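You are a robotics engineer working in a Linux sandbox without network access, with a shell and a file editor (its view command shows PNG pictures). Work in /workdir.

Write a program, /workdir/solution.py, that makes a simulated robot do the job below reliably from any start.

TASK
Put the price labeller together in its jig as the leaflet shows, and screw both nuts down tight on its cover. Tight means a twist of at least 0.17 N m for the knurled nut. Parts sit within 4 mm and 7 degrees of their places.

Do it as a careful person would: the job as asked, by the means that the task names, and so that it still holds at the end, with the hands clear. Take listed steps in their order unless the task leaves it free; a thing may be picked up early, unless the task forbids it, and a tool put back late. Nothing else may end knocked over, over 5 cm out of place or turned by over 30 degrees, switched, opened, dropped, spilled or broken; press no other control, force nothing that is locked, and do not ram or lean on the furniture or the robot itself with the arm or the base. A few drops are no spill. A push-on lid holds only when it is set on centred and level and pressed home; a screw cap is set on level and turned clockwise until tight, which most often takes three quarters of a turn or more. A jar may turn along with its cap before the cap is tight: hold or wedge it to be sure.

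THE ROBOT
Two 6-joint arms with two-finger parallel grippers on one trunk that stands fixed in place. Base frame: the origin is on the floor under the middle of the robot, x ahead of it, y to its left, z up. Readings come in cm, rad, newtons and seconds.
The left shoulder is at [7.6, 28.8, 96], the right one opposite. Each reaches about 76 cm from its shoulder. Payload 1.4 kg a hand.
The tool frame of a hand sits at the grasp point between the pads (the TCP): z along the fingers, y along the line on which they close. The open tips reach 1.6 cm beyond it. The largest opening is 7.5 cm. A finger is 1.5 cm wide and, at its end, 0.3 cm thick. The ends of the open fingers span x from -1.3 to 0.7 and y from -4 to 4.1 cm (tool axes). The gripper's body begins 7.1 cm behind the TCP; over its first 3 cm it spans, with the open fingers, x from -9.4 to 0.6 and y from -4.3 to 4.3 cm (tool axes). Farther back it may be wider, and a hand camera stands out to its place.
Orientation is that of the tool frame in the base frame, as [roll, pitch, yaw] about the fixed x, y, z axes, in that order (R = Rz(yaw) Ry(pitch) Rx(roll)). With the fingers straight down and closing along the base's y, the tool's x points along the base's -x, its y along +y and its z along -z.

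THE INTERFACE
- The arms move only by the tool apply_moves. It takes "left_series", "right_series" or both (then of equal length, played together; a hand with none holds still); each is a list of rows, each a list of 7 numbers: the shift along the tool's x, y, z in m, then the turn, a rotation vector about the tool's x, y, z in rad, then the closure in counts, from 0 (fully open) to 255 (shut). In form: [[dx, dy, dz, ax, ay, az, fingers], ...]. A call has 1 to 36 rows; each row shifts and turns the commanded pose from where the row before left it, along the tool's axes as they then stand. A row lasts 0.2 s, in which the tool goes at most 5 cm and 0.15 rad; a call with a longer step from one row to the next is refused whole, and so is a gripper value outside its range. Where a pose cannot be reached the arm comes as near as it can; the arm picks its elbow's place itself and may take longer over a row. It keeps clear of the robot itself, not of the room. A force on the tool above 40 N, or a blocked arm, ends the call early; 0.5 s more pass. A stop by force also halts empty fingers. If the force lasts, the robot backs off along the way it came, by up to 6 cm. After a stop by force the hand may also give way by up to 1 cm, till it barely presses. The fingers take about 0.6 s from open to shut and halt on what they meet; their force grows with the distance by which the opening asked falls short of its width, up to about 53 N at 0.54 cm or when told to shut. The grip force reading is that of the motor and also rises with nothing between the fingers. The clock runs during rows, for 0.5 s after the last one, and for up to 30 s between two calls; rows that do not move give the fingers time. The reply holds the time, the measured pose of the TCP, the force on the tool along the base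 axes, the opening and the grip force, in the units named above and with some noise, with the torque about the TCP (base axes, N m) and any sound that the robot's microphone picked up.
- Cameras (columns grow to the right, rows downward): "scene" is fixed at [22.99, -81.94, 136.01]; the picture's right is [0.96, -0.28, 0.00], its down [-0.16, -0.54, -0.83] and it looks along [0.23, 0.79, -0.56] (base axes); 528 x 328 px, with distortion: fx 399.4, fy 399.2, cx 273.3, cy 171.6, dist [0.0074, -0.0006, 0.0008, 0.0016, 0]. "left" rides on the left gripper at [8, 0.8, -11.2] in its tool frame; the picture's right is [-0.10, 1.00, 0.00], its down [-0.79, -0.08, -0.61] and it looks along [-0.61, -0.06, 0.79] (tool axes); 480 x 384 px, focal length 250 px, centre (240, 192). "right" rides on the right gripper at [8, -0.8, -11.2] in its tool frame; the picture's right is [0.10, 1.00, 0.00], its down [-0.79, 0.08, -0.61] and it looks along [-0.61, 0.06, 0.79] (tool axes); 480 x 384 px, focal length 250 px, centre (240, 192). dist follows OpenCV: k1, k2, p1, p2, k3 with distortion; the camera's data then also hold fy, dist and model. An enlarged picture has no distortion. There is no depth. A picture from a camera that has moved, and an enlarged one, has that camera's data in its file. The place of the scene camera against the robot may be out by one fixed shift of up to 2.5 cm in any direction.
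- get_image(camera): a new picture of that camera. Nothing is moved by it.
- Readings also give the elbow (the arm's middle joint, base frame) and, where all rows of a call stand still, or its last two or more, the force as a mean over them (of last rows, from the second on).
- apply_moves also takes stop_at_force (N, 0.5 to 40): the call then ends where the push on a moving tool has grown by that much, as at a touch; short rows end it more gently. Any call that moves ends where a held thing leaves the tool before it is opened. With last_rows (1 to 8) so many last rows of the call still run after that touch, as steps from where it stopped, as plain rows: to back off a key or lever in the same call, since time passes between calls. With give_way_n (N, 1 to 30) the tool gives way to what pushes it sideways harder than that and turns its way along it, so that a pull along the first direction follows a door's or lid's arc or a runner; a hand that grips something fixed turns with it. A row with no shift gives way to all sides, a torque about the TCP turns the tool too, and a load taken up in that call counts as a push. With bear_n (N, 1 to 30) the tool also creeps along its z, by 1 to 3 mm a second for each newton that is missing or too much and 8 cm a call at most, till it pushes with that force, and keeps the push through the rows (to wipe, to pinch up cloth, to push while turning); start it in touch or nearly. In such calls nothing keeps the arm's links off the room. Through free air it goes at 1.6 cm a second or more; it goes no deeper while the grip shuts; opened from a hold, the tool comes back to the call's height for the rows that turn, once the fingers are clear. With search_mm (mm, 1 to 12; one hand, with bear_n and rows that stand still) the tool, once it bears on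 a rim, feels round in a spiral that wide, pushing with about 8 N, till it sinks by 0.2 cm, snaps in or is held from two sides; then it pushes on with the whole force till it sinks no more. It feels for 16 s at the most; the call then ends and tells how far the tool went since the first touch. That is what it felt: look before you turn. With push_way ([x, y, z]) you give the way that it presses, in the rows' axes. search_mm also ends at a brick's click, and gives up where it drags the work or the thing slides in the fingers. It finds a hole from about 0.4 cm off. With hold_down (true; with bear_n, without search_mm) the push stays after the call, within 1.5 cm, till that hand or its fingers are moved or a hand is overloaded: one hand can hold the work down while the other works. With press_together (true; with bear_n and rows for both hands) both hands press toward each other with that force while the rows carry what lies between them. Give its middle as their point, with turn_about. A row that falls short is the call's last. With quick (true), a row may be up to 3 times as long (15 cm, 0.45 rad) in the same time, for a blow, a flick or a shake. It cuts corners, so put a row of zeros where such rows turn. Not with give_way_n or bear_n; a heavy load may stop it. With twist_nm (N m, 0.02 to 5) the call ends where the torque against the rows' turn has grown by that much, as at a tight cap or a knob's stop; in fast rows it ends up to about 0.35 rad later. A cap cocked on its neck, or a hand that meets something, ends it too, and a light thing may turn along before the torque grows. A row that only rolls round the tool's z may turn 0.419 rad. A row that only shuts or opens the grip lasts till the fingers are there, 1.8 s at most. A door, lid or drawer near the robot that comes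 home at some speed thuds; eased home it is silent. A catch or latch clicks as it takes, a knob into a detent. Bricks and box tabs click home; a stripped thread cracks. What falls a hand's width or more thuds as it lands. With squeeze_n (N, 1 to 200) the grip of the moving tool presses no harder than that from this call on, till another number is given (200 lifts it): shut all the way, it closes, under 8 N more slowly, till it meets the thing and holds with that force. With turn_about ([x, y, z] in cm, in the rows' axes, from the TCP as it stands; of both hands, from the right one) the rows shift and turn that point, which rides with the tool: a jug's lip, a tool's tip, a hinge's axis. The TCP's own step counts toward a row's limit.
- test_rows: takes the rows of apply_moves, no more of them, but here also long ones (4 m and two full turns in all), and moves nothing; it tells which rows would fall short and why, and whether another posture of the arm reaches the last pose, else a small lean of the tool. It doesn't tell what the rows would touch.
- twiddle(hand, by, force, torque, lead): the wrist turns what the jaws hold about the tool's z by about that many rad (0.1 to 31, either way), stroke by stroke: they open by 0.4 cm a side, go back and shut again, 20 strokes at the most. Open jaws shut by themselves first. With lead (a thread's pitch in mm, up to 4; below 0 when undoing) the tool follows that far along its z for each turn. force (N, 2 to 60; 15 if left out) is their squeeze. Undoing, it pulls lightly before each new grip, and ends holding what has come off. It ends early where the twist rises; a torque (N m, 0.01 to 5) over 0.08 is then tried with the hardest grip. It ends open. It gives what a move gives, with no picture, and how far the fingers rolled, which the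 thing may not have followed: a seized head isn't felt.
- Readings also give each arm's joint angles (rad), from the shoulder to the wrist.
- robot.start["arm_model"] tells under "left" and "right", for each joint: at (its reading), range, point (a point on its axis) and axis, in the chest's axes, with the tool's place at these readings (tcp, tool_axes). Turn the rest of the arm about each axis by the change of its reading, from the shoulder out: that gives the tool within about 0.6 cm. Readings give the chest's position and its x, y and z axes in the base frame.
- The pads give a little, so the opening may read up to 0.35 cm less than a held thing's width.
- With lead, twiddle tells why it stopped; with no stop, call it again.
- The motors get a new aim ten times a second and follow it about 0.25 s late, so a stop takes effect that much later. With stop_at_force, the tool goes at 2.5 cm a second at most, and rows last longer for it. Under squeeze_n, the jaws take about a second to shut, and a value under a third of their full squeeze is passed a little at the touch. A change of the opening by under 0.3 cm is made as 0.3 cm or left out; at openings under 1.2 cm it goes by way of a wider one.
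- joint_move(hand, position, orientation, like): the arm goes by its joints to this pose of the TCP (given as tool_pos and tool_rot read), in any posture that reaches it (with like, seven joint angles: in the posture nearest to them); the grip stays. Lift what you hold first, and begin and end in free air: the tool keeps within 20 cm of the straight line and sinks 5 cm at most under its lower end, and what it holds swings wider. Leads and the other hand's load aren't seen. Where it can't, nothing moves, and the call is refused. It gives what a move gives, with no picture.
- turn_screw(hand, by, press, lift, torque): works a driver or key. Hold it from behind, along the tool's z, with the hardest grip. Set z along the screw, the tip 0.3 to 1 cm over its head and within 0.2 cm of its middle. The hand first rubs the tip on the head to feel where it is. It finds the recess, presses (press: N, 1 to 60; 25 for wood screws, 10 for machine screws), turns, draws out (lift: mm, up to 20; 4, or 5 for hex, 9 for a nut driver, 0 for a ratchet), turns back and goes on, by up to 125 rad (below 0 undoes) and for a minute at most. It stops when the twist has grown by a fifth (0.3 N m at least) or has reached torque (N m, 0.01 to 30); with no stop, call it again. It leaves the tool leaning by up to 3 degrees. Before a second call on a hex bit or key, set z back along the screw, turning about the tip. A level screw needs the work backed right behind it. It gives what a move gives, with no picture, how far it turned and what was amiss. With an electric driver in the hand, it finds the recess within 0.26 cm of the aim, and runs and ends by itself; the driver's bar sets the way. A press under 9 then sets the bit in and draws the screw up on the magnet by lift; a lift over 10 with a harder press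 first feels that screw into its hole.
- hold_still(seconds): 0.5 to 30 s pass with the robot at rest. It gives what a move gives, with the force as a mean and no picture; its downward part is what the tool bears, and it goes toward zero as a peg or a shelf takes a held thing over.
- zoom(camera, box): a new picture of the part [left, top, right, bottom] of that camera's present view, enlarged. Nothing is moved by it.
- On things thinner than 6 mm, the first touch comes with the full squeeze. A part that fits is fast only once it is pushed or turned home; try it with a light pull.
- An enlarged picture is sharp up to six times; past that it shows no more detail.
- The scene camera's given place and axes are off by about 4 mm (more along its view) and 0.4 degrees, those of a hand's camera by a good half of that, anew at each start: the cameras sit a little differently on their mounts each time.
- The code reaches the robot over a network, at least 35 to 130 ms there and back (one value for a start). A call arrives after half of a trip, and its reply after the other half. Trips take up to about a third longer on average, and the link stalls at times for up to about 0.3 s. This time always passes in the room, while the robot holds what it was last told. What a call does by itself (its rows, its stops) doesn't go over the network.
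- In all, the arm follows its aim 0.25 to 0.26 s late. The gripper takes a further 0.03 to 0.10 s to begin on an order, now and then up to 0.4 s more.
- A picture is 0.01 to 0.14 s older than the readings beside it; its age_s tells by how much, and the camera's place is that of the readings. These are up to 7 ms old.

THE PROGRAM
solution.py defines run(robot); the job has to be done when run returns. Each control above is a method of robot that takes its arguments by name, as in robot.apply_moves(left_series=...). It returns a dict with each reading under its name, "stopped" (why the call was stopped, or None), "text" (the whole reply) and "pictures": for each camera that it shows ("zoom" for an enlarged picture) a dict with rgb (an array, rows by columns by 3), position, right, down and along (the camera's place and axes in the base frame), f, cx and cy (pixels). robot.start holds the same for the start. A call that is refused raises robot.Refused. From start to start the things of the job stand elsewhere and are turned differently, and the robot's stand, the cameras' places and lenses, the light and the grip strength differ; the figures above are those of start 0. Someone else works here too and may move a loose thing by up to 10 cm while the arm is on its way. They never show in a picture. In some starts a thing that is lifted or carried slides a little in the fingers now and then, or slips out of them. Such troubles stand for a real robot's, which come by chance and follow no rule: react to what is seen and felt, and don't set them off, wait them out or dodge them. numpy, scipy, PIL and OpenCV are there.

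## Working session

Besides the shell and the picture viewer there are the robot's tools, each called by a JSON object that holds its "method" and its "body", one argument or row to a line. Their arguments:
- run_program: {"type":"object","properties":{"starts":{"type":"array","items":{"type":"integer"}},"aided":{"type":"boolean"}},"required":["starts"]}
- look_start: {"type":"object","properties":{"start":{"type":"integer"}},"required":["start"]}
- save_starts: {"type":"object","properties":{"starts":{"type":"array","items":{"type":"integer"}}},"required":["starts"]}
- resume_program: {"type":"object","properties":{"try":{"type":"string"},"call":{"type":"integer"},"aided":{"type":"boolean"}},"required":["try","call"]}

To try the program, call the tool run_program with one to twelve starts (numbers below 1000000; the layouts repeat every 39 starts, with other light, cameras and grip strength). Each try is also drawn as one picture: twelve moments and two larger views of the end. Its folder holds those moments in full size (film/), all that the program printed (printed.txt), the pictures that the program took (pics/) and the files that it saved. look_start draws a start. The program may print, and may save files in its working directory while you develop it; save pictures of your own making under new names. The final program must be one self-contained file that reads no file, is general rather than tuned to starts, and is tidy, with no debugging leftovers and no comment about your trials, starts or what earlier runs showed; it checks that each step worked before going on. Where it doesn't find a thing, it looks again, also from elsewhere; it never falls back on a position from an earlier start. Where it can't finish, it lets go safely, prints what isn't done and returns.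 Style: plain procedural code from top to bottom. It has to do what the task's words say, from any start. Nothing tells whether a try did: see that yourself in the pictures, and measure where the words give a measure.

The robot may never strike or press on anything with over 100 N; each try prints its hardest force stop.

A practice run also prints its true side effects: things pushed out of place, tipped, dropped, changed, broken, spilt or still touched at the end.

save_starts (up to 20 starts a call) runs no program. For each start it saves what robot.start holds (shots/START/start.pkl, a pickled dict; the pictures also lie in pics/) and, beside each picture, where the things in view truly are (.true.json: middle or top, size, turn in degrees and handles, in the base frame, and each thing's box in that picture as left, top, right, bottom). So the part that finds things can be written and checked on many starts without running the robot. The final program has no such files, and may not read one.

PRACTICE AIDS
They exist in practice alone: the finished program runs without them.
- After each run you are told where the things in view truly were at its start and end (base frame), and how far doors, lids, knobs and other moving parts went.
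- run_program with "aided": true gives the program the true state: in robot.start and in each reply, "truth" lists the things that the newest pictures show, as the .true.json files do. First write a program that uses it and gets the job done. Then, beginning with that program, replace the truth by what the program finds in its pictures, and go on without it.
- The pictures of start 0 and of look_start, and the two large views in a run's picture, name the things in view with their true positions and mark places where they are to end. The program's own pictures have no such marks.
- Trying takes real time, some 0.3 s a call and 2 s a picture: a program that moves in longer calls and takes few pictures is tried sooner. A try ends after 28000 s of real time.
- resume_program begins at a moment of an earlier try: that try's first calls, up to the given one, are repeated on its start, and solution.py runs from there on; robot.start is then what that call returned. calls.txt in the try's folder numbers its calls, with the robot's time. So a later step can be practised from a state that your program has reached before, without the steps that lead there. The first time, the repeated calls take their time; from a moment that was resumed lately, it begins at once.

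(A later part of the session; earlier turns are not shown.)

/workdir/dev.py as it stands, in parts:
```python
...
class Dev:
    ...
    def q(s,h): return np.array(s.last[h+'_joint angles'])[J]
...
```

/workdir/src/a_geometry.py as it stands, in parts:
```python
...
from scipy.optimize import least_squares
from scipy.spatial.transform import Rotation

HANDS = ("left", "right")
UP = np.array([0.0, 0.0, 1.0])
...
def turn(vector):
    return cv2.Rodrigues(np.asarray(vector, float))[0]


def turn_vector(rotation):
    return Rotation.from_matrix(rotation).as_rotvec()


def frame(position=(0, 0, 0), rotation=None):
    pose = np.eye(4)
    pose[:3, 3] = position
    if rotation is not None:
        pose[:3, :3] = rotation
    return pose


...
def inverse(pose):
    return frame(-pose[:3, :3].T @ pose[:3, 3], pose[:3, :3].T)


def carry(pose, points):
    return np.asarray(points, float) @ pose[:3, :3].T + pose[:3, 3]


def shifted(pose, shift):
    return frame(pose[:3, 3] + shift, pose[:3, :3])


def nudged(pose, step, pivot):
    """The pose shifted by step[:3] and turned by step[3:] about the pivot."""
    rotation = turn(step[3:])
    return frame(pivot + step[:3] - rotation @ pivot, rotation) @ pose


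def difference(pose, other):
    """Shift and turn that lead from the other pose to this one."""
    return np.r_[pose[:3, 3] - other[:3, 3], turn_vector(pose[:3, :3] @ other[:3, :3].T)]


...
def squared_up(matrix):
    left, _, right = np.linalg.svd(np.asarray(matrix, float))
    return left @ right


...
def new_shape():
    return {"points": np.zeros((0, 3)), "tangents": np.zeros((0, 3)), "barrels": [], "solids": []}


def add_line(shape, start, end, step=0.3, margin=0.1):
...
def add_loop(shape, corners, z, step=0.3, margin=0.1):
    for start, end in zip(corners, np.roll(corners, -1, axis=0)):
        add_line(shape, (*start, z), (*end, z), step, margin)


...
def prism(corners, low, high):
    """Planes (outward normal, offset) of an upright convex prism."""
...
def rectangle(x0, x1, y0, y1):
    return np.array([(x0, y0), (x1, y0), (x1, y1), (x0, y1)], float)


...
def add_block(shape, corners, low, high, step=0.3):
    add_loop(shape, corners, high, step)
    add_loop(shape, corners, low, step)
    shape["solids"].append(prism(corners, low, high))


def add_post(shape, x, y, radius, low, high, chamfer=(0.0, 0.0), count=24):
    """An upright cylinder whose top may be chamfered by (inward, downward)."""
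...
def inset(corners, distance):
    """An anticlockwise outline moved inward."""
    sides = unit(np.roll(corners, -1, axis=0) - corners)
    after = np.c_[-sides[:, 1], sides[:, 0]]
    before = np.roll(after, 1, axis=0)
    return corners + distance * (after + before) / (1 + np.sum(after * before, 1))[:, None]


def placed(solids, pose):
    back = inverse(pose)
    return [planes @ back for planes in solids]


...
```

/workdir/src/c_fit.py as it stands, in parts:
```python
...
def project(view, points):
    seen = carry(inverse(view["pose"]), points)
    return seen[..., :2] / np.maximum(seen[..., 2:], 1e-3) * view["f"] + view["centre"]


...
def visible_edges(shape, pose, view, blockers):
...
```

```bash
cd /workdir; cat > src/d_arm.py <<'EOF'

# ---------------------------------------------------------------- the arms

SHOULDER, UPPER_ARM, FOREARM, WRIST_DROP = 2.0, 26.4, (24.5, 6.0), 7.4
WRIST_TO_TCP = np.array([4.4, 0.0, 16.63])
FINGERS_DOWN = np.diag([-1.0, 1.0, -1.0])
FRICTION = np.array([0.0025, 0.006, 0.006, 0.005, 0.004, 0.004])

# Errors of the readings: joint zeros (6), sag (4), place of the arm (3), its lean (2), camera on its mount (6).
USUAL_ERRORS = np.r_[np.zeros(6), 0.01, 0.004, 0.016, 0.008, np.zeros(11)]
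ERROR_SPREAD = np.r_[[0.012] * 3, [0.06] * 3, [0.006] * 4, [1.2] * 3, [0.008] * 2, [0.2] * 3, [0.004] * 3]


def hand_turn(yaw, pitch):
    """Fingers closing level, seen from the camera's side toward the yaw, leaning away from it by the pitch."""
    return turn((0, 0, yaw)) @ turn((0, -pitch, 0)) @ FINGERS_DOWN


def chain(arm, angles):
    """Tool pose for the angles swing, shoulder, elbow, wrist, side and roll."""
    swing, shoulder, elbow, wrist, side, roll = angles
    fore = shoulder + elbow - np.pi / 2
    hand = fore + wrist - np.pi / 2
    out = (SHOULDER + UPPER_ARM * np.sin(shoulder) + FOREARM[0] * np.cos(fore) + FOREARM[1] * np.sin(fore)
           - WRIST_DROP * np.sin(hand))
    high = (UPPER_ARM * np.cos(shoulder) - FOREARM[0] * np.sin(fore) + FOREARM[1] * np.cos(fore)
            - WRIST_DROP * np.cos(hand))
    rotation = turn((0, 0, swing)) @ turn((0, hand, 0)) @ turn((side, 0, 0)) @ turn((0, 0, roll)) @ FINGERS_DOWN
    return frame(arm["base"] + (out * np.cos(swing), out * np.sin(swing), high) + rotation @ WRIST_TO_TCP, rotation)


def unchain(arm, pose):
    """Angles for a tool pose; the elbow's is negative where the arm is too short."""
    x, y, z = pose[:3, 3] - pose[:3, :3] @ WRIST_TO_TCP - arm["base"]
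    swing = np.arctan2(y, x)
    rest = turn((0, 0, -swing)) @ pose[:3, :3] @ FINGERS_DOWN
    hand, side, roll = np.arctan2(rest[0, 2], rest[2, 2]), -np.arcsin(rest[1, 2]), np.arctan2(rest[1, 0], rest[1, 1])
    out, high = np.hypot(x, y) - SHOULDER + WRIST_DROP * np.sin(hand), z + WRIST_DROP * np.cos(hand)
    fore = np.hypot(*FOREARM)
    cosine = (out ** 2 + high ** 2 - UPPER_ARM ** 2 - fore ** 2) / (2 * UPPER_ARM * fore)
    bend = np.arccos(np.clip(cosine, -1, 1))
    shoulder = np.arctan2(out, high) - np.arctan2(fore * np.sin(bend), UPPER_ARM + fore * np.cos(bend))
    elbow = bend + np.arctan2(FOREARM[1], FOREARM[0])
    return np.array([swing, shoulder, elbow if cosine < 1 else -cosine, hand + np.pi - shoulder - elbow, side, roll])


def joint_errors(errors, angles):
    _, shoulder, elbow, wrist, side, _ = angles
    fore = np.sin(shoulder + elbow)
    sag = np.array([(np.sin(shoulder) + fore) / 2, fore, np.sin(shoulder + elbow + wrist), -np.sin(side)])
    return errors[:6] + np.r_[0, errors[6:10] * sag, 0]


def stand(arm, errors):
    return nudged(np.eye(4), np.r_[errors[10:15], 0], arm["base"])


def true_tool(arm, angles, errors):
    return stand(arm, errors) @ chain(arm, angles + joint_errors(errors, angles))


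def true_mount(arm, errors):
    return frame(errors[15:18], turn(errors[18:21])) @ arm["mount"]


def angles_for(arm, pose):
    """The readings at which the tool truly has this pose."""
    angles = unchain(arm, arm["unstand"] @ pose)
    return angles - joint_errors(arm["errors"], angles)


def slack(arm, angles):
    """How far the nearest joint is from where the arm stops being usable."""
    return min(np.min(angles - arm["low"]), np.min(arm["high"] - angles))


def reachable(arm, pose, spare=0.0):
    camera = carry(pose, arm["mount"][:3, 3]) - arm["base"]
    wrist = carry(pose, -WRIST_TO_TCP) - arm["base"]
    return (min(np.hypot(*camera[:2]) + 3, np.hypot(*wrist[:2])) > 14
            and slack(arm, angles_for(arm, pose)) > spare)


def tool(arm):
    return true_tool(arm, arm["angles"], arm["errors"])


def camera_pose(picture):
    return frame(picture["position"], squared_up(np.c_[picture["right"], picture["down"], picture["along"]]))


def read_pose(reply, name):
    return frame(reply[name + "_tool_pos"], Rotation.from_euler("xyz", reply[name + "_tool_rot"]).as_matrix())


def new_arm(robot, name):
    model = robot.start["arm_model"][name]
    limits = np.array(model["range"])
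    picture = robot.start["pictures"][name]
    arm = {
        "robot": robot, "name": name, "side": 1 if name == "left" else -1,
        "base": np.r_[model["point"][0][:2], model["point"][1][2]] + robot.start["chest position"],
        "low": np.array([-1.6, limits[1, 0], 0.45, limits[4, 0], -1.3, limits[6, 0] + 0.05]),
        "high": np.array([1.6, limits[1, 1], limits[3, 1] - 0.1, limits[4, 1] - 0.03, 1.3, limits[6, 1] - 0.05]),
        "mount": inverse(read_pose(robot.start, name)) @ camera_pose(picture),
        "focal": picture["f"], "centre": np.array([picture["cx"], picture["cy"]], float),
        "errors": USUAL_ERRORS.copy(), "unstand": np.eye(4), "sightings": [],
        "friction": FRICTION.copy(), "closure": 0, "squeeze": 200, "in_step": False,
    }
    take_readings(arm, robot.start)
    arm["command"] = arm["angles"].copy()
    return arm


def take_readings(arm, reply):
    name = arm["name"]
    arm["angles"] = unchain(arm, read_pose(reply, name))
    arm["width"] = reply[name + "_width"]
    arm["force"] = np.array(reply[name + "_contact_force"], float)
    arm["torque"] = np.array(reply[name + "_wrist_torque"], float)


def calibrate(arm):
    """Fit the errors of the readings to the camera poses that the case gave away."""
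    def residuals(scaled):
        errors = USUAL_ERRORS + scaled * ERROR_SPREAD
        mount = true_mount(arm, errors)
        misses = np.array([difference(true_tool(arm, angles, errors) @ mount, camera)
                           for angles, camera in arm["sightings"]]) / np.repeat([0.07, 0.002], 3)
        return np.r_[(misses / (1 + np.mean(misses ** 2, 1, keepdims=True) / 9) ** 0.25).ravel(), scaled]

    scaled = least_squares(residuals, (arm["errors"] - USUAL_ERRORS) / ERROR_SPREAD, max_nfev=12).x
    arm["errors"] = USUAL_ERRORS + scaled * ERROR_SPREAD
    arm["unstand"] = inverse(stand(arm, arm["errors"]))


def play(arm, path, rest=1, **options):
    """Command the joints through a path of angles, one row each. Tells why the call was stopped, if it was."""
    rows, pose = [], chain(arm, arm["command"])
    for angles in path:
        step = inverse(pose) @ chain(arm, angles)
        pose = pose @ step
        rows.append([*map(float, step[:3, 3] / 100), *map(float, turn_vector(step[:3, :3])), arm["closure"]])
    rows += [[0.0] * 6 + [arm["closure"]]] * rest
    for first in range(0, len(rows), 36):
        reply = arm["robot"].apply_moves(**{arm["name"] + "_series": rows[first:first + 36]}, **options)
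        take_readings(arm, reply)
        if reply["stopped"]:
            arm["command"], arm["in_step"] = arm["angles"].copy(), False
            return reply["stopped"]
    if len(path):
        arm["command"] = np.array(path[-1])
    return None


def resume_command(arm):
    """In free air, give the arm a command that is known, after a stop has changed it."""
    pose = chain(arm, arm["angles"])
    swing, shoulder, elbow, wrist, side, roll = arm["angles"]
    like = [-arm["side"] * swing, shoulder, 0, elbow, wrist, np.pi / 2 + arm["side"] * side, arm["side"] * roll]
    command = arm["angles"].copy()
    try:
        take_readings(arm, arm["robot"].joint_move(
            hand=arm["name"], position=pose[:3, 3].tolist(), like=[float(angle) for angle in like],
            orientation=Rotation.from_matrix(pose[:3, :3]).as_euler("xyz").tolist()))
    except arm["robot"].Refused:
        return
    arm["command"], arm["in_step"] = command, True


def paced(arm, corners, speed):
    """Rows along a path of angles, at up to this many cm a row, easing in and out."""
    poses = [chain(arm, angles) for angles in corners]
    steps = np.array([difference(after, before) for before, after in zip(poses, poses[1:])])
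    cost = np.maximum(np.linalg.norm(steps[:, :3], axis=1) / speed,
                      np.linalg.norm(steps[:, 3:], axis=1) / min(0.13, 0.06 * speed))
    done = np.r_[0, np.cumsum(cost + 1e-6)]
    if done[-1] < 1:
        return [corners[-1]]
    pace = np.r_[0.5, np.ones(int(np.ceil(done[-1])) - 1), 0.7, 0.3]
    marks = np.cumsum(pace) / pace.sum() * done[-1]
    return list(np.array([np.interp(marks, done, joint) for joint in np.transpose(corners)]).T)


def between(start, end, share):
    step = difference(end, start) * share
    return frame(start[:3, 3] + step[:3], turn(step[3:]) @ start[:3, :3])


def move(arm, goal, speed=2.5, **options):
    """Go straight to the pose, with each joint commanded beyond it by as much as its friction holds it back."""
    start, before = tool(arm), arm["angles"].copy()
    count = 1 + int(np.linalg.norm(difference(goal, start) * np.repeat([1, 15], 3)) / 1.5)
    corners, lead, last = [arm["command"]], arm["command"] - before, before
    for share in np.arange(1, count + 1) / count:
        angles = angles_for(arm, between(start, goal, share))
        angles[2] = max(angles[2], 0.3)
        way = angles - last
        lead = np.where(np.abs(way) > 0.0006, arm["friction"] * np.sign(way),
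                        np.clip(lead, -0.6 * arm["friction"], 0.6 * arm["friction"]))
        corners.append(angles + lead)
        last = angles
    return play(arm, paced(arm, corners, speed), **options)


def settle(arm, goal, within=0.05, tries=6):
    """Move to the pose in free air and correct until the readings agree with it."""
    target = angles_for(arm, goal)
    for _ in range(tries):
        way = target - arm["angles"]
        if move(arm, goal):
            return False
        trailing = np.sign(way) * (arm["command"] - arm["angles"])
        learned = np.clip(trailing + 0.0003 * (np.abs(target - arm["angles"] - way) < 0.0004), 0.3 * FRICTION,
                          3 * FRICTION)
        arm["friction"] += np.where(np.abs(way) > 0.0006, 0.6 * (learned - arm["friction"]), 0)
        if np.linalg.norm(tool(arm)[:3, 3] - goal[:3, 3]) < within:
            return True
    return False


def swing(arm, goal, speed=4.0):
    """Go to the pose by the joints, no lower than its ends."""
    if not arm["in_step"]:
        resume_command(arm)
    start, end = arm["command"], angles_for(arm, goal)
    heights = chain(arm, start)[2, 3], chain(arm, end)[2, 3]
    corners = []
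    for share in np.linspace(0, 1, 25):
        angles = start + share * (end - start)
        pose = chain(arm, angles)
        raised = unchain(arm, shifted(pose, max(0.0, np.interp(share, (0, 1), heights) - pose[2, 3]) * UP))
        corners.append(raised if slack(arm, raised) > 0 else angles)
    return play(arm, paced(arm, corners, speed))


def set_fingers(arm, opening, squeeze=200):
    arm["closure"], arm["squeeze"] = int(np.clip(round(255 * (1 - opening / 7.5)), 0, 255)), squeeze
    return play(arm, [], rest=3, squeeze_n=squeeze)


# ---------------------------------------------------------------- pictures

def eye_of(arm, pose=None):
    """The whole field of the hand's camera, now or at a tool pose."""
    pose = tool(arm) if pose is None else pose
    return {"pose": pose @ true_mount(arm, arm["errors"]), "f": arm["focal"], "centre": arm["centre"]}


def look(arm, at=None, margin=8):
    """A picture from the hand's camera, enlarged to the given points if there are any."""
    view, size = eye_of(arm), 2 * arm["centre"]
    if at is None:
        picture = arm["robot"].get_image(camera=arm["name"])["pictures"][arm["name"]]
    else:
        pixels = np.clip(project(view, at), 0, size)
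        part = size * np.clip(np.max((np.ptp(pixels, axis=0) + 2 * margin) / size), 1 / 6, 1)
        corner = np.clip((pixels.min(0) + pixels.max(0) - part) / 2, 0, size - part)
        box = [int(round(value)) for value in (*corner, *(corner + part))]
        picture = arm["robot"].zoom(camera=arm["name"], box=box)["pictures"]["zoom"]
    rgb = np.ascontiguousarray(picture["rgb"])
    view.update(rgb=rgb, smooth=cv2.GaussianBlur(rgb.astype(np.float32), (0, 0), 0.7), f=picture["f"],
                centre=np.array([picture["cx"], picture["cy"]], float),
                blockers=placed(hand_solids(arm["width"]), tool(arm)))
    return view

EOF
cat > src/b_shapes.py <<'EOF'

# ---------------------------------------------------------------- the labeller (frame: middle of the jig, on the table)

OUTLINE = np.array([(-4.795, -1.496), (-0.596, -2.133), (-0.586, -11.31), (1.629, -11.92), (3.758, -11.314),
                    (3.751, -2.106), (5.238, -0.506), (5.238, 10.717), (3.835, 12.021), (-2.985, 12.021),
                    (-4.795, 10.515)])
FLOOR, RIM = 1.64, 3.0
LEVER_PIN, WHEEL_PIN, ROLLER_PIN, HUB = (-3.171, 0.299), (-2.575, 5.297), (-2.581, 9.295), (1.618, 1.701)
STUDS = ((3.62, 10.6), (1.6, -10.2))
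POCKET, CRADLE = (1.41, 7.61), (1.586, -5.5)
JIG_PEGS = ((-5.32, 1.494), (-5.323, 7.496), (-1.118, -5.498), (1.636, -12.46), (0.419, 12.541), (5.755, 1.506),
            (5.75, 7.493), (4.275, -7.488))


def jig_shape():
    shape = new_shape()
    add_loop(shape, rectangle(-6.911, 6.915, -13.919, 13.912), 1.178, 0.7, 0.5)
    add_loop(shape, rectangle(-5.556, -2.178, -10.008, -6.508), 1.587, 0.5)
    for peg in JIG_PEGS:
        add_post(shape, *peg, 0.496, 1.18, 2.309, (0.129, 0.265), 10)
    return shape


def case_shape():
    shape = jig_shape()
    inner = inset(OUTLINE, 0.343)
    for k in range(len(OUTLINE)):
        a, b, c, d = OUTLINE[k - 1], OUTLINE[k], inner[k - 1], inner[k]
        if k == 1:
            a, c = a + 0.58 * (b - a), c + 0.58 * (d - c)
        for start, end, z in ((a, b, RIM), (c, d, RIM), (a, b, 1.257), (c, d, FLOOR)):
            add_line(shape, (*start, z), (*end, z), 0.35, 0.4)
        shape["solids"].append(prism([a, b, d, c], 1.2, RIM))
    for pin, radius, chamfer in ((LEVER_PIN, 0.29, 0.103), (WHEEL_PIN, 0.271, 0.095), (ROLLER_PIN, 0.19, 0.062)):
        add_post(shape, *pin, radius, FLOOR, 3.8, (chamfer, 0.178), 10)
    add_post(shape, *HUB, 1.234, FLOOR, 3.615, (0.137, 0.244))
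    for stud in STUDS:
        add_post(shape, *stud, 0.567, FLOOR, 4.0, count=14)
        add_post(shape, *stud, 0.293, 4.0, 5.2, (0.085, 0.094), 10)
    outer = rectangle(-2.16, 2.16, -1.49, 1.49) + POCKET
    inner = inset(outer, 0.2)
    for k in range(4):
        shape["solids"].append(prism([outer[k - 1], outer[k], inner[k], inner[k - 1]], FLOOR, 2.29))
    for corners in (outer, inner):
        for z in (FLOOR, 2.29):
            add_loop(shape, corners, z, 0.35, 0.3)
    for end in (-1, 1):
        for side in (-1, 1):
            add_block(shape, rectangle(0.72, 0.963, 1.18, 1.82) * (side, end) + CRADLE, FLOOR, 3.3)
        shape["solids"].append(prism(rectangle(-0.72, 0.72, 1.18, 1.82) * (1, end) + CRADLE, FLOOR, 2.3))
        add_block(shape, rectangle(-0.624, 0.624, 2.17, 2.42) * (1, end) + CRADLE, FLOOR, 3.405)
    return shape


def hull(points):
    return np.unique(ConvexHull(np.array(points, float)).equations.round(6), axis=0)


def hand_solids(width):
    solids = [hull([(x, y, z) for x in (-10, 1.0) for y in (-10, 10) for z in (-7, -20)])]
    for s in (-1, 1):
        h = width / 2
        solids.append(hull([(0.7,s*h,1.7),(-0.7,s*h,1.7),(0.7,s*(h+.4),1.7),(-0.7,s*(h+.4),1.7),(0.7,s*h,-7),(-8,s*h,-7),(0.7,s*(h+3.3),-7),(-8,s*(h+3.3),-7),(-2,s*(h+1),-1)]))
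    return solids


CASE = case_shape()

EOF
sed -i 's/^from scipy.spatial.transform import Rotation/from scipy.spatial import ConvexHull\nfrom scipy.spatial.transform import Rotation/' src/a_geometry.py
cat > lib.py <<'EOF'
import glob,pickle,os,sys
for _f in sorted(glob.glob('/workdir/src/*.py')): exec(compile(open(_f).read(),_f,'exec'))
from dev import show,rectify
np.set_printoptions(precision=3,suppress=True,linewidth=170)
def overlay(view,items,s=2,col=(0,255,0)):
    im=cv2.resize(view['rgb'],None,fx=s,fy=s,interpolation=cv2.INTER_CUBIC)
    for shape,pose in items:
        _,P,_=visible_edges(shape,pose,view,[])
        for u in project(view,carry(pose,P)): cv2.circle(im,(int((u[0]*s-.5)*16),int((u[1]*s-.5)*16)),int(16*max(.6,s*.6)),col,-1,cv2.LINE_AA,4)
    return im
def slim(v): return {k:x for k,x in v.items() if k!='smooth'}
def fat(v): return dict(v,smooth=cv2.GaussianBlur(v['rgb'].astype(np.float32),(0,0),0.7))
EOF
cat > t7.py <<'EOF'
from lib import *
class R: pass
for s in range(0,20,4):
    r=R();r.start=pickle.load(open(f'shots/{s}/start.pkl','rb'))
    for h in HANDS:
        a=new_arm(r,h);q=np.array(r.start['arm_model'][h]['at'])[[0,1,3,4,5,6]];m=-a['side']
        qc=np.array([m*q[0],q[1],q[2],q[3],m*(np.pi/2-q[4]),-m*q[5]])
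        print(s,h,(a['angles']-qc).round(4),difference(chain(a,a['angles']),read_pose(r.start,h)).round(4).max(),a['mount'][:3,3],a['base'])
data=[d for d in pickle.load(open('cal1.pkl','rb')) if d['sc']>.75]
for org in ((41,1,74),(46,1,74)):
  for h in HANDS:
    D=[d for d in data if d['start']==org and d['hand']==h]
    for n in (4,7,12,len(D)):
        a=new_arm(r,h);S=[(unchain(a,d['tool']),d['truecam']) for d in D];a['sightings']=S[:n];calibrate(a)
        E=np.array([difference(true_tool(a,q,a['errors'])@true_mount(a,a['errors']),c) for q,c in S])
        print(org,h,n,np.sqrt((E**2).mean(0))*[1,1,1,57,57,57],a['errors'][15:18],a['errors'][6:10])
EOF
time python3 t7.py
```

```text
0 left [ 0.001  0.001 -0.    -0.001 -0.001 -0.002] 0.0 [  7.945   0.719 -11.268] [ 5.98 29.99 96.01]
0 right [-0.     0.001 -0.001  0.     0.001  0.   ] -0.0 [  7.976  -0.858 -11.19 ] [  5.98 -30.01  96.01]
4 left [ 0.    -0.001  0.001 -0.    -0.001  0.001] 0.0 [  7.92    0.717 -11.261] [ 6.01 30.02 96.  ]
4 right [ 0.     0.    -0.001  0.001 -0.     0.001] 0.0 [  8.005  -0.821 -11.206] [  6.01 -29.98  96.  ]
8 left [ 0.    -0.001  0.002 -0.001 -0.002  0.   ] 0.0 [  7.884   0.804 -11.269] [ 6.01 30.   96.01]
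8 right [ 0.    -0.001  0.002 -0.002 -0.    -0.   ] -0.0 [  7.961  -0.814 -11.166] [  6.01 -30.    96.01]
12 left [ 0.001 -0.001  0.002 -0.001 -0.    -0.001] 0.0 [  8.034   0.744 -11.298] [ 6.01 29.98 96.01]
12 right [ 0.001  0.001 -0.001  0.    -0.001 -0.001] 0.0 [  7.99   -0.731 -11.193] [  6.01 -30.02  96.01]
16 left [-0.     0.    -0.    -0.001 -0.    -0.001] 0.0 [  7.958   0.838 -11.255] [ 5.99 30.02 96.02]
16 right [-0.001 -0.001  0.001 -0.001 -0.001  0.002] 0.0 [  7.889  -0.748 -11.181] [  5.99 -29.98  96.02]
(41, 1, 74) left 4 [0.08  0.073 0.065 0.117 0.084 0.171] [-0.13  -0.083  0.158] [0.011 0.005 0.016 0.002]
(41, 1, 74) left 7 [0.064 0.063 0.052 0.103 0.075 0.137] [-0.196 -0.131  0.136] [0.01  0.005 0.015 0.004]
(41, 1, 74) left 12 [0.066 0.064 0.046 0.096 0.063 0.136] [-0.212 -0.093  0.169] [0.011 0.002 0.016 0.006]
(41, 1, 74) left 48 [0.064 0.06  0.044 0.075 0.063 0.131] [-0.226 -0.102  0.128] [0.013 0.002 0.014 0.008]
(41, 1, 74) right 4 [0.055 0.069 0.107 0.176 0.163 0.14 ] [ 0.34  -0.056 -0.149] [0.01  0.004 0.017 0.003]
(41, 1, 74) right 7 [0.053 0.067 0.074 0.097 0.112 0.137] [ 0.352 -0.055 -0.128] [0.012 0.002 0.018 0.006]
(41, 1, 74) right 12 [0.051 0.066 0.073 0.09  0.117 0.135] [ 0.34  -0.061 -0.132] [0.013 0.002 0.02  0.009]
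(41, 1, 74) right 44 [0.047 0.056 0.07  0.085 0.098 0.134] [ 0.385 -0.073 -0.215] [0.011 0.005 0.016 0.007]
(46, 1, 74) left 4 [0.081 0.076 0.065 0.098 0.12  0.134] [-0.122  0.03   0.001] [0.009 0.003 0.017 0.004]
(46, 1, 74) left 7 [0.081 0.068 0.074 0.081 0.113 0.12 ] [-0.104  0.021 -0.028] [0.007 0.004 0.017 0.005]
(46, 1, 74) left 12 [0.076 0.054 0.06  0.078 0.118 0.109] [-0.014  0.021  0.032] [0.01  0.003 0.018 0.004]
(46, 1, 74) left 43 [0.069 0.056 0.045 0.075 0.1   0.115] [-0.017  0.06   0.015] [0.009 0.003 0.019 0.009]
(46, 1, 74) right 4 [0.123 0.08  0.111 0.163 0.108 0.17 ] [ 0.163  0.055 -0.14 ] [0.01  0.004 0.016 0.002]
(46, 1, 74) right 7 [0.082 0.089 0.098 0.185 0.126 0.155] [ 0.192  0.16  -0.065] [0.013 0.001 0.016 0.003]
(46, 1, 74) right 12 [0.085 0.091 0.094 0.167 0.132 0.16 ] [ 0.153  0.164 -0.094] [0.012 0.001 0.019 0.002]
(46, 1, 74) right 48 [0.081 0.069 0.098 0.112 0.109 0.141] [ 0.155  0.182 -0.061] [0.012 0.001 0.014 0.012]
real	0m5.708s
user	0m5.801s
sys	0m0.056s
```

```bash
cd /workdir; ls; wc -l src/*; cat src/a_geometry.py src/b_shapes.py
```

```text
__pycache__
cal0.pkl
cal1.pkl
case1.pkl
case2.pkl
casefit.py
dev.py
kin.py
lib.py
mont.py
pics
runs
shots
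solution.py
src
start0
t1.py
t2.py
t3.py
t4.py
t5.py
t6.py
t7.py
vis.py
  182 src/a_geometry.py
   68 src/b_shapes.py
  139 src/c_fit.py
  266 src/d_arm.py
  655 total
"""Put the price labeller together in its jig and tighten both nuts.

Lengths are in cm, angles in rad unless a name says degrees. Poses are 4 x 4 matrices in the base frame.
"""
import cv2
import numpy as np
from scipy import ndimage
from scipy.optimize import least_squares
from scipy.spatial import ConvexHull
from scipy.spatial.transform import Rotation

HANDS = ("left", "right")
UP = np.array([0.0, 0.0, 1.0])


# ---------------------------------------------------------------- geometry

def turn(vector):
    return cv2.Rodrigues(np.asarray(vector, float))[0]


def turn_vector(rotation):
    return Rotation.from_matrix(rotation).as_rotvec()


def frame(position=(0, 0, 0), rotation=None):
    pose = np.eye(4)
    pose[:3, 3] = position
    if rotation is not None:
        pose[:3, :3] = rotation
    return pose


def flat(x, y, z, yaw=0.0):
    return frame((x, y, z), turn((0, 0, yaw)))


def inverse(pose):
    return frame(-pose[:3, :3].T @ pose[:3, 3], pose[:3, :3].T)


def carry(pose, points):
    return np.asarray(points, float) @ pose[:3, :3].T + pose[:3, 3]


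def shifted(pose, shift):
    return frame(pose[:3, 3] + shift, pose[:3, :3])


def nudged(pose, step, pivot):
    """The pose shifted by step[:3] and turned by step[3:] about the pivot."""
    rotation = turn(step[3:])
    return frame(pivot + step[:3] - rotation @ pivot, rotation) @ pose


def difference(pose, other):
    """Shift and turn that lead from the other pose to this one."""
    return np.r_[pose[:3, 3] - other[:3, 3], turn_vector(pose[:3, :3] @ other[:3, :3].T)]


def unit(vector):
    return vector / np.maximum(np.linalg.norm(vector, axis=-1, keepdims=True), 1e-9)


def squared_up(matrix):
    left, _, right = np.linalg.svd(np.asarray(matrix, float))
    return left @ right


def heading(pose):
    return np.arctan2(pose[1, 0], pose[0, 0])


def lean(pose):
    return np.arccos(np.clip(pose[2, 2], -1, 1))


def wrapped(angle, period=2 * np.pi):
    return (angle + period / 2) % period - period / 2


# ---------------------------------------------------------------- shapes as edges and convex solids

def new_shape():
    return {"points": np.zeros((0, 3)), "tangents": np.zeros((0, 3)), "barrels": [], "solids": []}


def add_line(shape, start, end, step=0.3, margin=0.1):
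    start, end = np.array(start, float), np.array(end, float)
    length = np.linalg.norm(end - start)
    margin = min(margin, 0.3 * length)
    along = np.linspace(margin, length - margin, max(2, int(length / step)))
    tangent = (end - start) / length
    shape["points"] = np.vstack([shape["points"], start + along[:, None] * tangent])
    shape["tangents"] = np.vstack([shape["tangents"], np.tile(tangent, (len(along), 1))])


def add_loop(shape, corners, z, step=0.3, margin=0.1):
    for start, end in zip(corners, np.roll(corners, -1, axis=0)):
        add_line(shape, (*start, z), (*end, z), step, margin)


def add_ring(shape, x, y, radius, z, count=24):
    angle = np.arange(count) * 2 * np.pi / count
    spokes = np.c_[np.cos(angle), np.sin(angle), 0 * angle]
    shape["points"] = np.vstack([shape["points"], (x, y, z) + radius * spokes])
    shape["tangents"] = np.vstack([shape["tangents"], np.cross(UP, spokes)])


def prism(corners, low, high):
    """Planes (outward normal, offset) of an upright convex prism."""
    corners = np.array(corners, float)
    sides = np.roll(corners, -1, axis=0) - corners
    normals = unit(np.c_[sides[:, 1], -sides[:, 0]])
    normals *= np.sign(np.sum(normals * (corners - corners.mean(0)), 1))[:, None]
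    walls = np.c_[normals, np.zeros(len(corners)), -np.sum(normals * corners, 1)]
    return np.vstack([walls, (0, 0, 1, -high), (0, 0, -1, low)])


def rectangle(x0, x1, y0, y1):
    return np.array([(x0, y0), (x1, y0), (x1, y1), (x0, y1)], float)


def disc(x, y, radius, count=12):
    angle = np.arange(count) * 2 * np.pi / count
    return np.c_[x + radius * np.cos(angle), y + radius * np.sin(angle)]


def add_block(shape, corners, low, high, step=0.3):
    add_loop(shape, corners, high, step)
    add_loop(shape, corners, low, step)
    shape["solids"].append(prism(corners, low, high))


def add_post(shape, x, y, radius, low, high, chamfer=(0.0, 0.0), count=24):
    """An upright cylinder whose top may be chamfered by (inward, downward)."""
    shoulder = high - chamfer[1]
    add_ring(shape, x, y, radius, low, count)
    add_ring(shape, x, y, radius, shoulder, count)
    shape["barrels"].append((x, y, radius, low, shoulder))
    shape["solids"].append(prism(disc(x, y, radius), low, shoulder))
    if chamfer[1]:
        add_ring(shape, x, y, radius - chamfer[0], high, count)
        shape["solids"].append(prism(disc(x, y, radius - 0.7 * chamfer[0]), shoulder - 0.1, high))


def inset(corners, distance):
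    """An anticlockwise outline moved inward."""
    sides = unit(np.roll(corners, -1, axis=0) - corners)
    after = np.c_[-sides[:, 1], sides[:, 0]]
    before = np.roll(after, 1, axis=0)
    return corners + distance * (after + before) / (1 + np.sum(after * before, 1))[:, None]


def placed(solids, pose):
    back = inverse(pose)
    return [planes @ back for planes in solids]


def hidden(points, eye, solids, grow=-0.02):
    """Which points the solids hide from the eye."""
    rays = eye - points
    length = np.linalg.norm(rays, axis=1)
    rays = rays / length[:, None]
    covered = np.zeros(len(points), bool)
    for planes in solids:
        height = points @ planes[:, :3].T + planes[:, 3] - grow
        rate = rays @ planes[:, :3].T
        crossing = -height / np.where(np.abs(rate) < 1e-9, 1e-9, rate)
        entry = np.where(rate < -1e-9, crossing, 0).max(1)
        leave = np.minimum(np.where(rate >= -1e-9, crossing, np.inf).min(1), length)
        covered |= leave > entry + 0.01
    return covered


def clearance(points, solids):
    """Distance (at least) from each point to the nearest of the solids."""
    gap = np.full(len(points), np.inf)
    for planes in solids:
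        gap = np.minimum(gap, (points @ planes[:, :3].T + planes[:, 3]).max(1))
    return gap


# ---------------------------------------------------------------- the labeller (frame: middle of the jig, on the table)

OUTLINE = np.array([(-4.795, -1.496), (-0.596, -2.133), (-0.586, -11.31), (1.629, -11.92), (3.758, -11.314),
                    (3.751, -2.106), (5.238, -0.506), (5.238, 10.717), (3.835, 12.021), (-2.985, 12.021),
                    (-4.795, 10.515)])
FLOOR, RIM = 1.64, 3.0
LEVER_PIN, WHEEL_PIN, ROLLER_PIN, HUB = (-3.171, 0.299), (-2.575, 5.297), (-2.581, 9.295), (1.618, 1.701)
STUDS = ((3.62, 10.6), (1.6, -10.2))
POCKET, CRADLE = (1.41, 7.61), (1.586, -5.5)
JIG_PEGS = ((-5.32, 1.494), (-5.323, 7.496), (-1.118, -5.498), (1.636, -12.46), (0.419, 12.541), (5.755, 1.506),
            (5.75, 7.493), (4.275, -7.488))


def jig_shape():
    shape = new_shape()
    add_loop(shape, rectangle(-6.911, 6.915, -13.919, 13.912), 1.178, 0.7, 0.5)
    add_loop(shape, rectangle(-5.556, -2.178, -10.008, -6.508), 1.587, 0.5)
    for peg in JIG_PEGS:
        add_post(shape, *peg, 0.496, 1.18, 2.309, (0.129, 0.265), 10)
    return shape


def case_shape():
    shape = jig_shape()
    inner = inset(OUTLINE, 0.343)
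    for k in range(len(OUTLINE)):
        a, b, c, d = OUTLINE[k - 1], OUTLINE[k], inner[k - 1], inner[k]
        if k == 1:
            a, c = a + 0.58 * (b - a), c + 0.58 * (d - c)
        for start, end, z in ((a, b, RIM), (c, d, RIM), (a, b, 1.257), (c, d, FLOOR)):
            add_line(shape, (*start, z), (*end, z), 0.35, 0.4)
        shape["solids"].append(prism([a, b, d, c], 1.2, RIM))
    for pin, radius, chamfer in ((LEVER_PIN, 0.29, 0.103), (WHEEL_PIN, 0.271, 0.095), (ROLLER_PIN, 0.19, 0.062)):
        add_post(shape, *pin, radius, FLOOR, 3.8, (chamfer, 0.178), 10)
    add_post(shape, *HUB, 1.234, FLOOR, 3.615, (0.137, 0.244))
    for stud in STUDS:
        add_post(shape, *stud, 0.567, FLOOR, 4.0, count=14)
        add_post(shape, *stud, 0.293, 4.0, 5.2, (0.085, 0.094), 10)
    outer = rectangle(-2.16, 2.16, -1.49, 1.49) + POCKET
    inner = inset(outer, 0.2)
    for k in range(4):
        shape["solids"].append(prism([outer[k - 1], outer[k], inner[k], inner[k - 1]], FLOOR, 2.29))
    for corners in (outer, inner):
        for z in (FLOOR, 2.29):
            add_loop(shape, corners, z, 0.35, 0.3)
    for end in (-1, 1):
        for side in (-1, 1):
            add_block(shape, rectangle(0.72, 0.963, 1.18, 1.82) * (side, end) + CRADLE, FLOOR, 3.3)
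        shape["solids"].append(prism(rectangle(-0.72, 0.72, 1.18, 1.82) * (1, end) + CRADLE, FLOOR, 2.3))
        add_block(shape, rectangle(-0.624, 0.624, 2.17, 2.42) * (1, end) + CRADLE, FLOOR, 3.405)
    return shape


def hull(points):
    return np.unique(ConvexHull(np.array(points, float)).equations.round(6), axis=0)


def hand_solids(width):
    solids = [hull([(x, y, z) for x in (-10, 1.0) for y in (-10, 10) for z in (-7, -20)])]
    for s in (-1, 1):
        h = width / 2
        solids.append(hull([(0.7,s*h,1.7),(-0.7,s*h,1.7),(0.7,s*(h+.4),1.7),(-0.7,s*(h+.4),1.7),(0.7,s*h,-7),(-8,s*h,-7),(0.7,s*(h+3.3),-7),(-8,s*(h+3.3),-7),(-2,s*(h+1),-1)]))
    return solids


CASE = case_shape()
```

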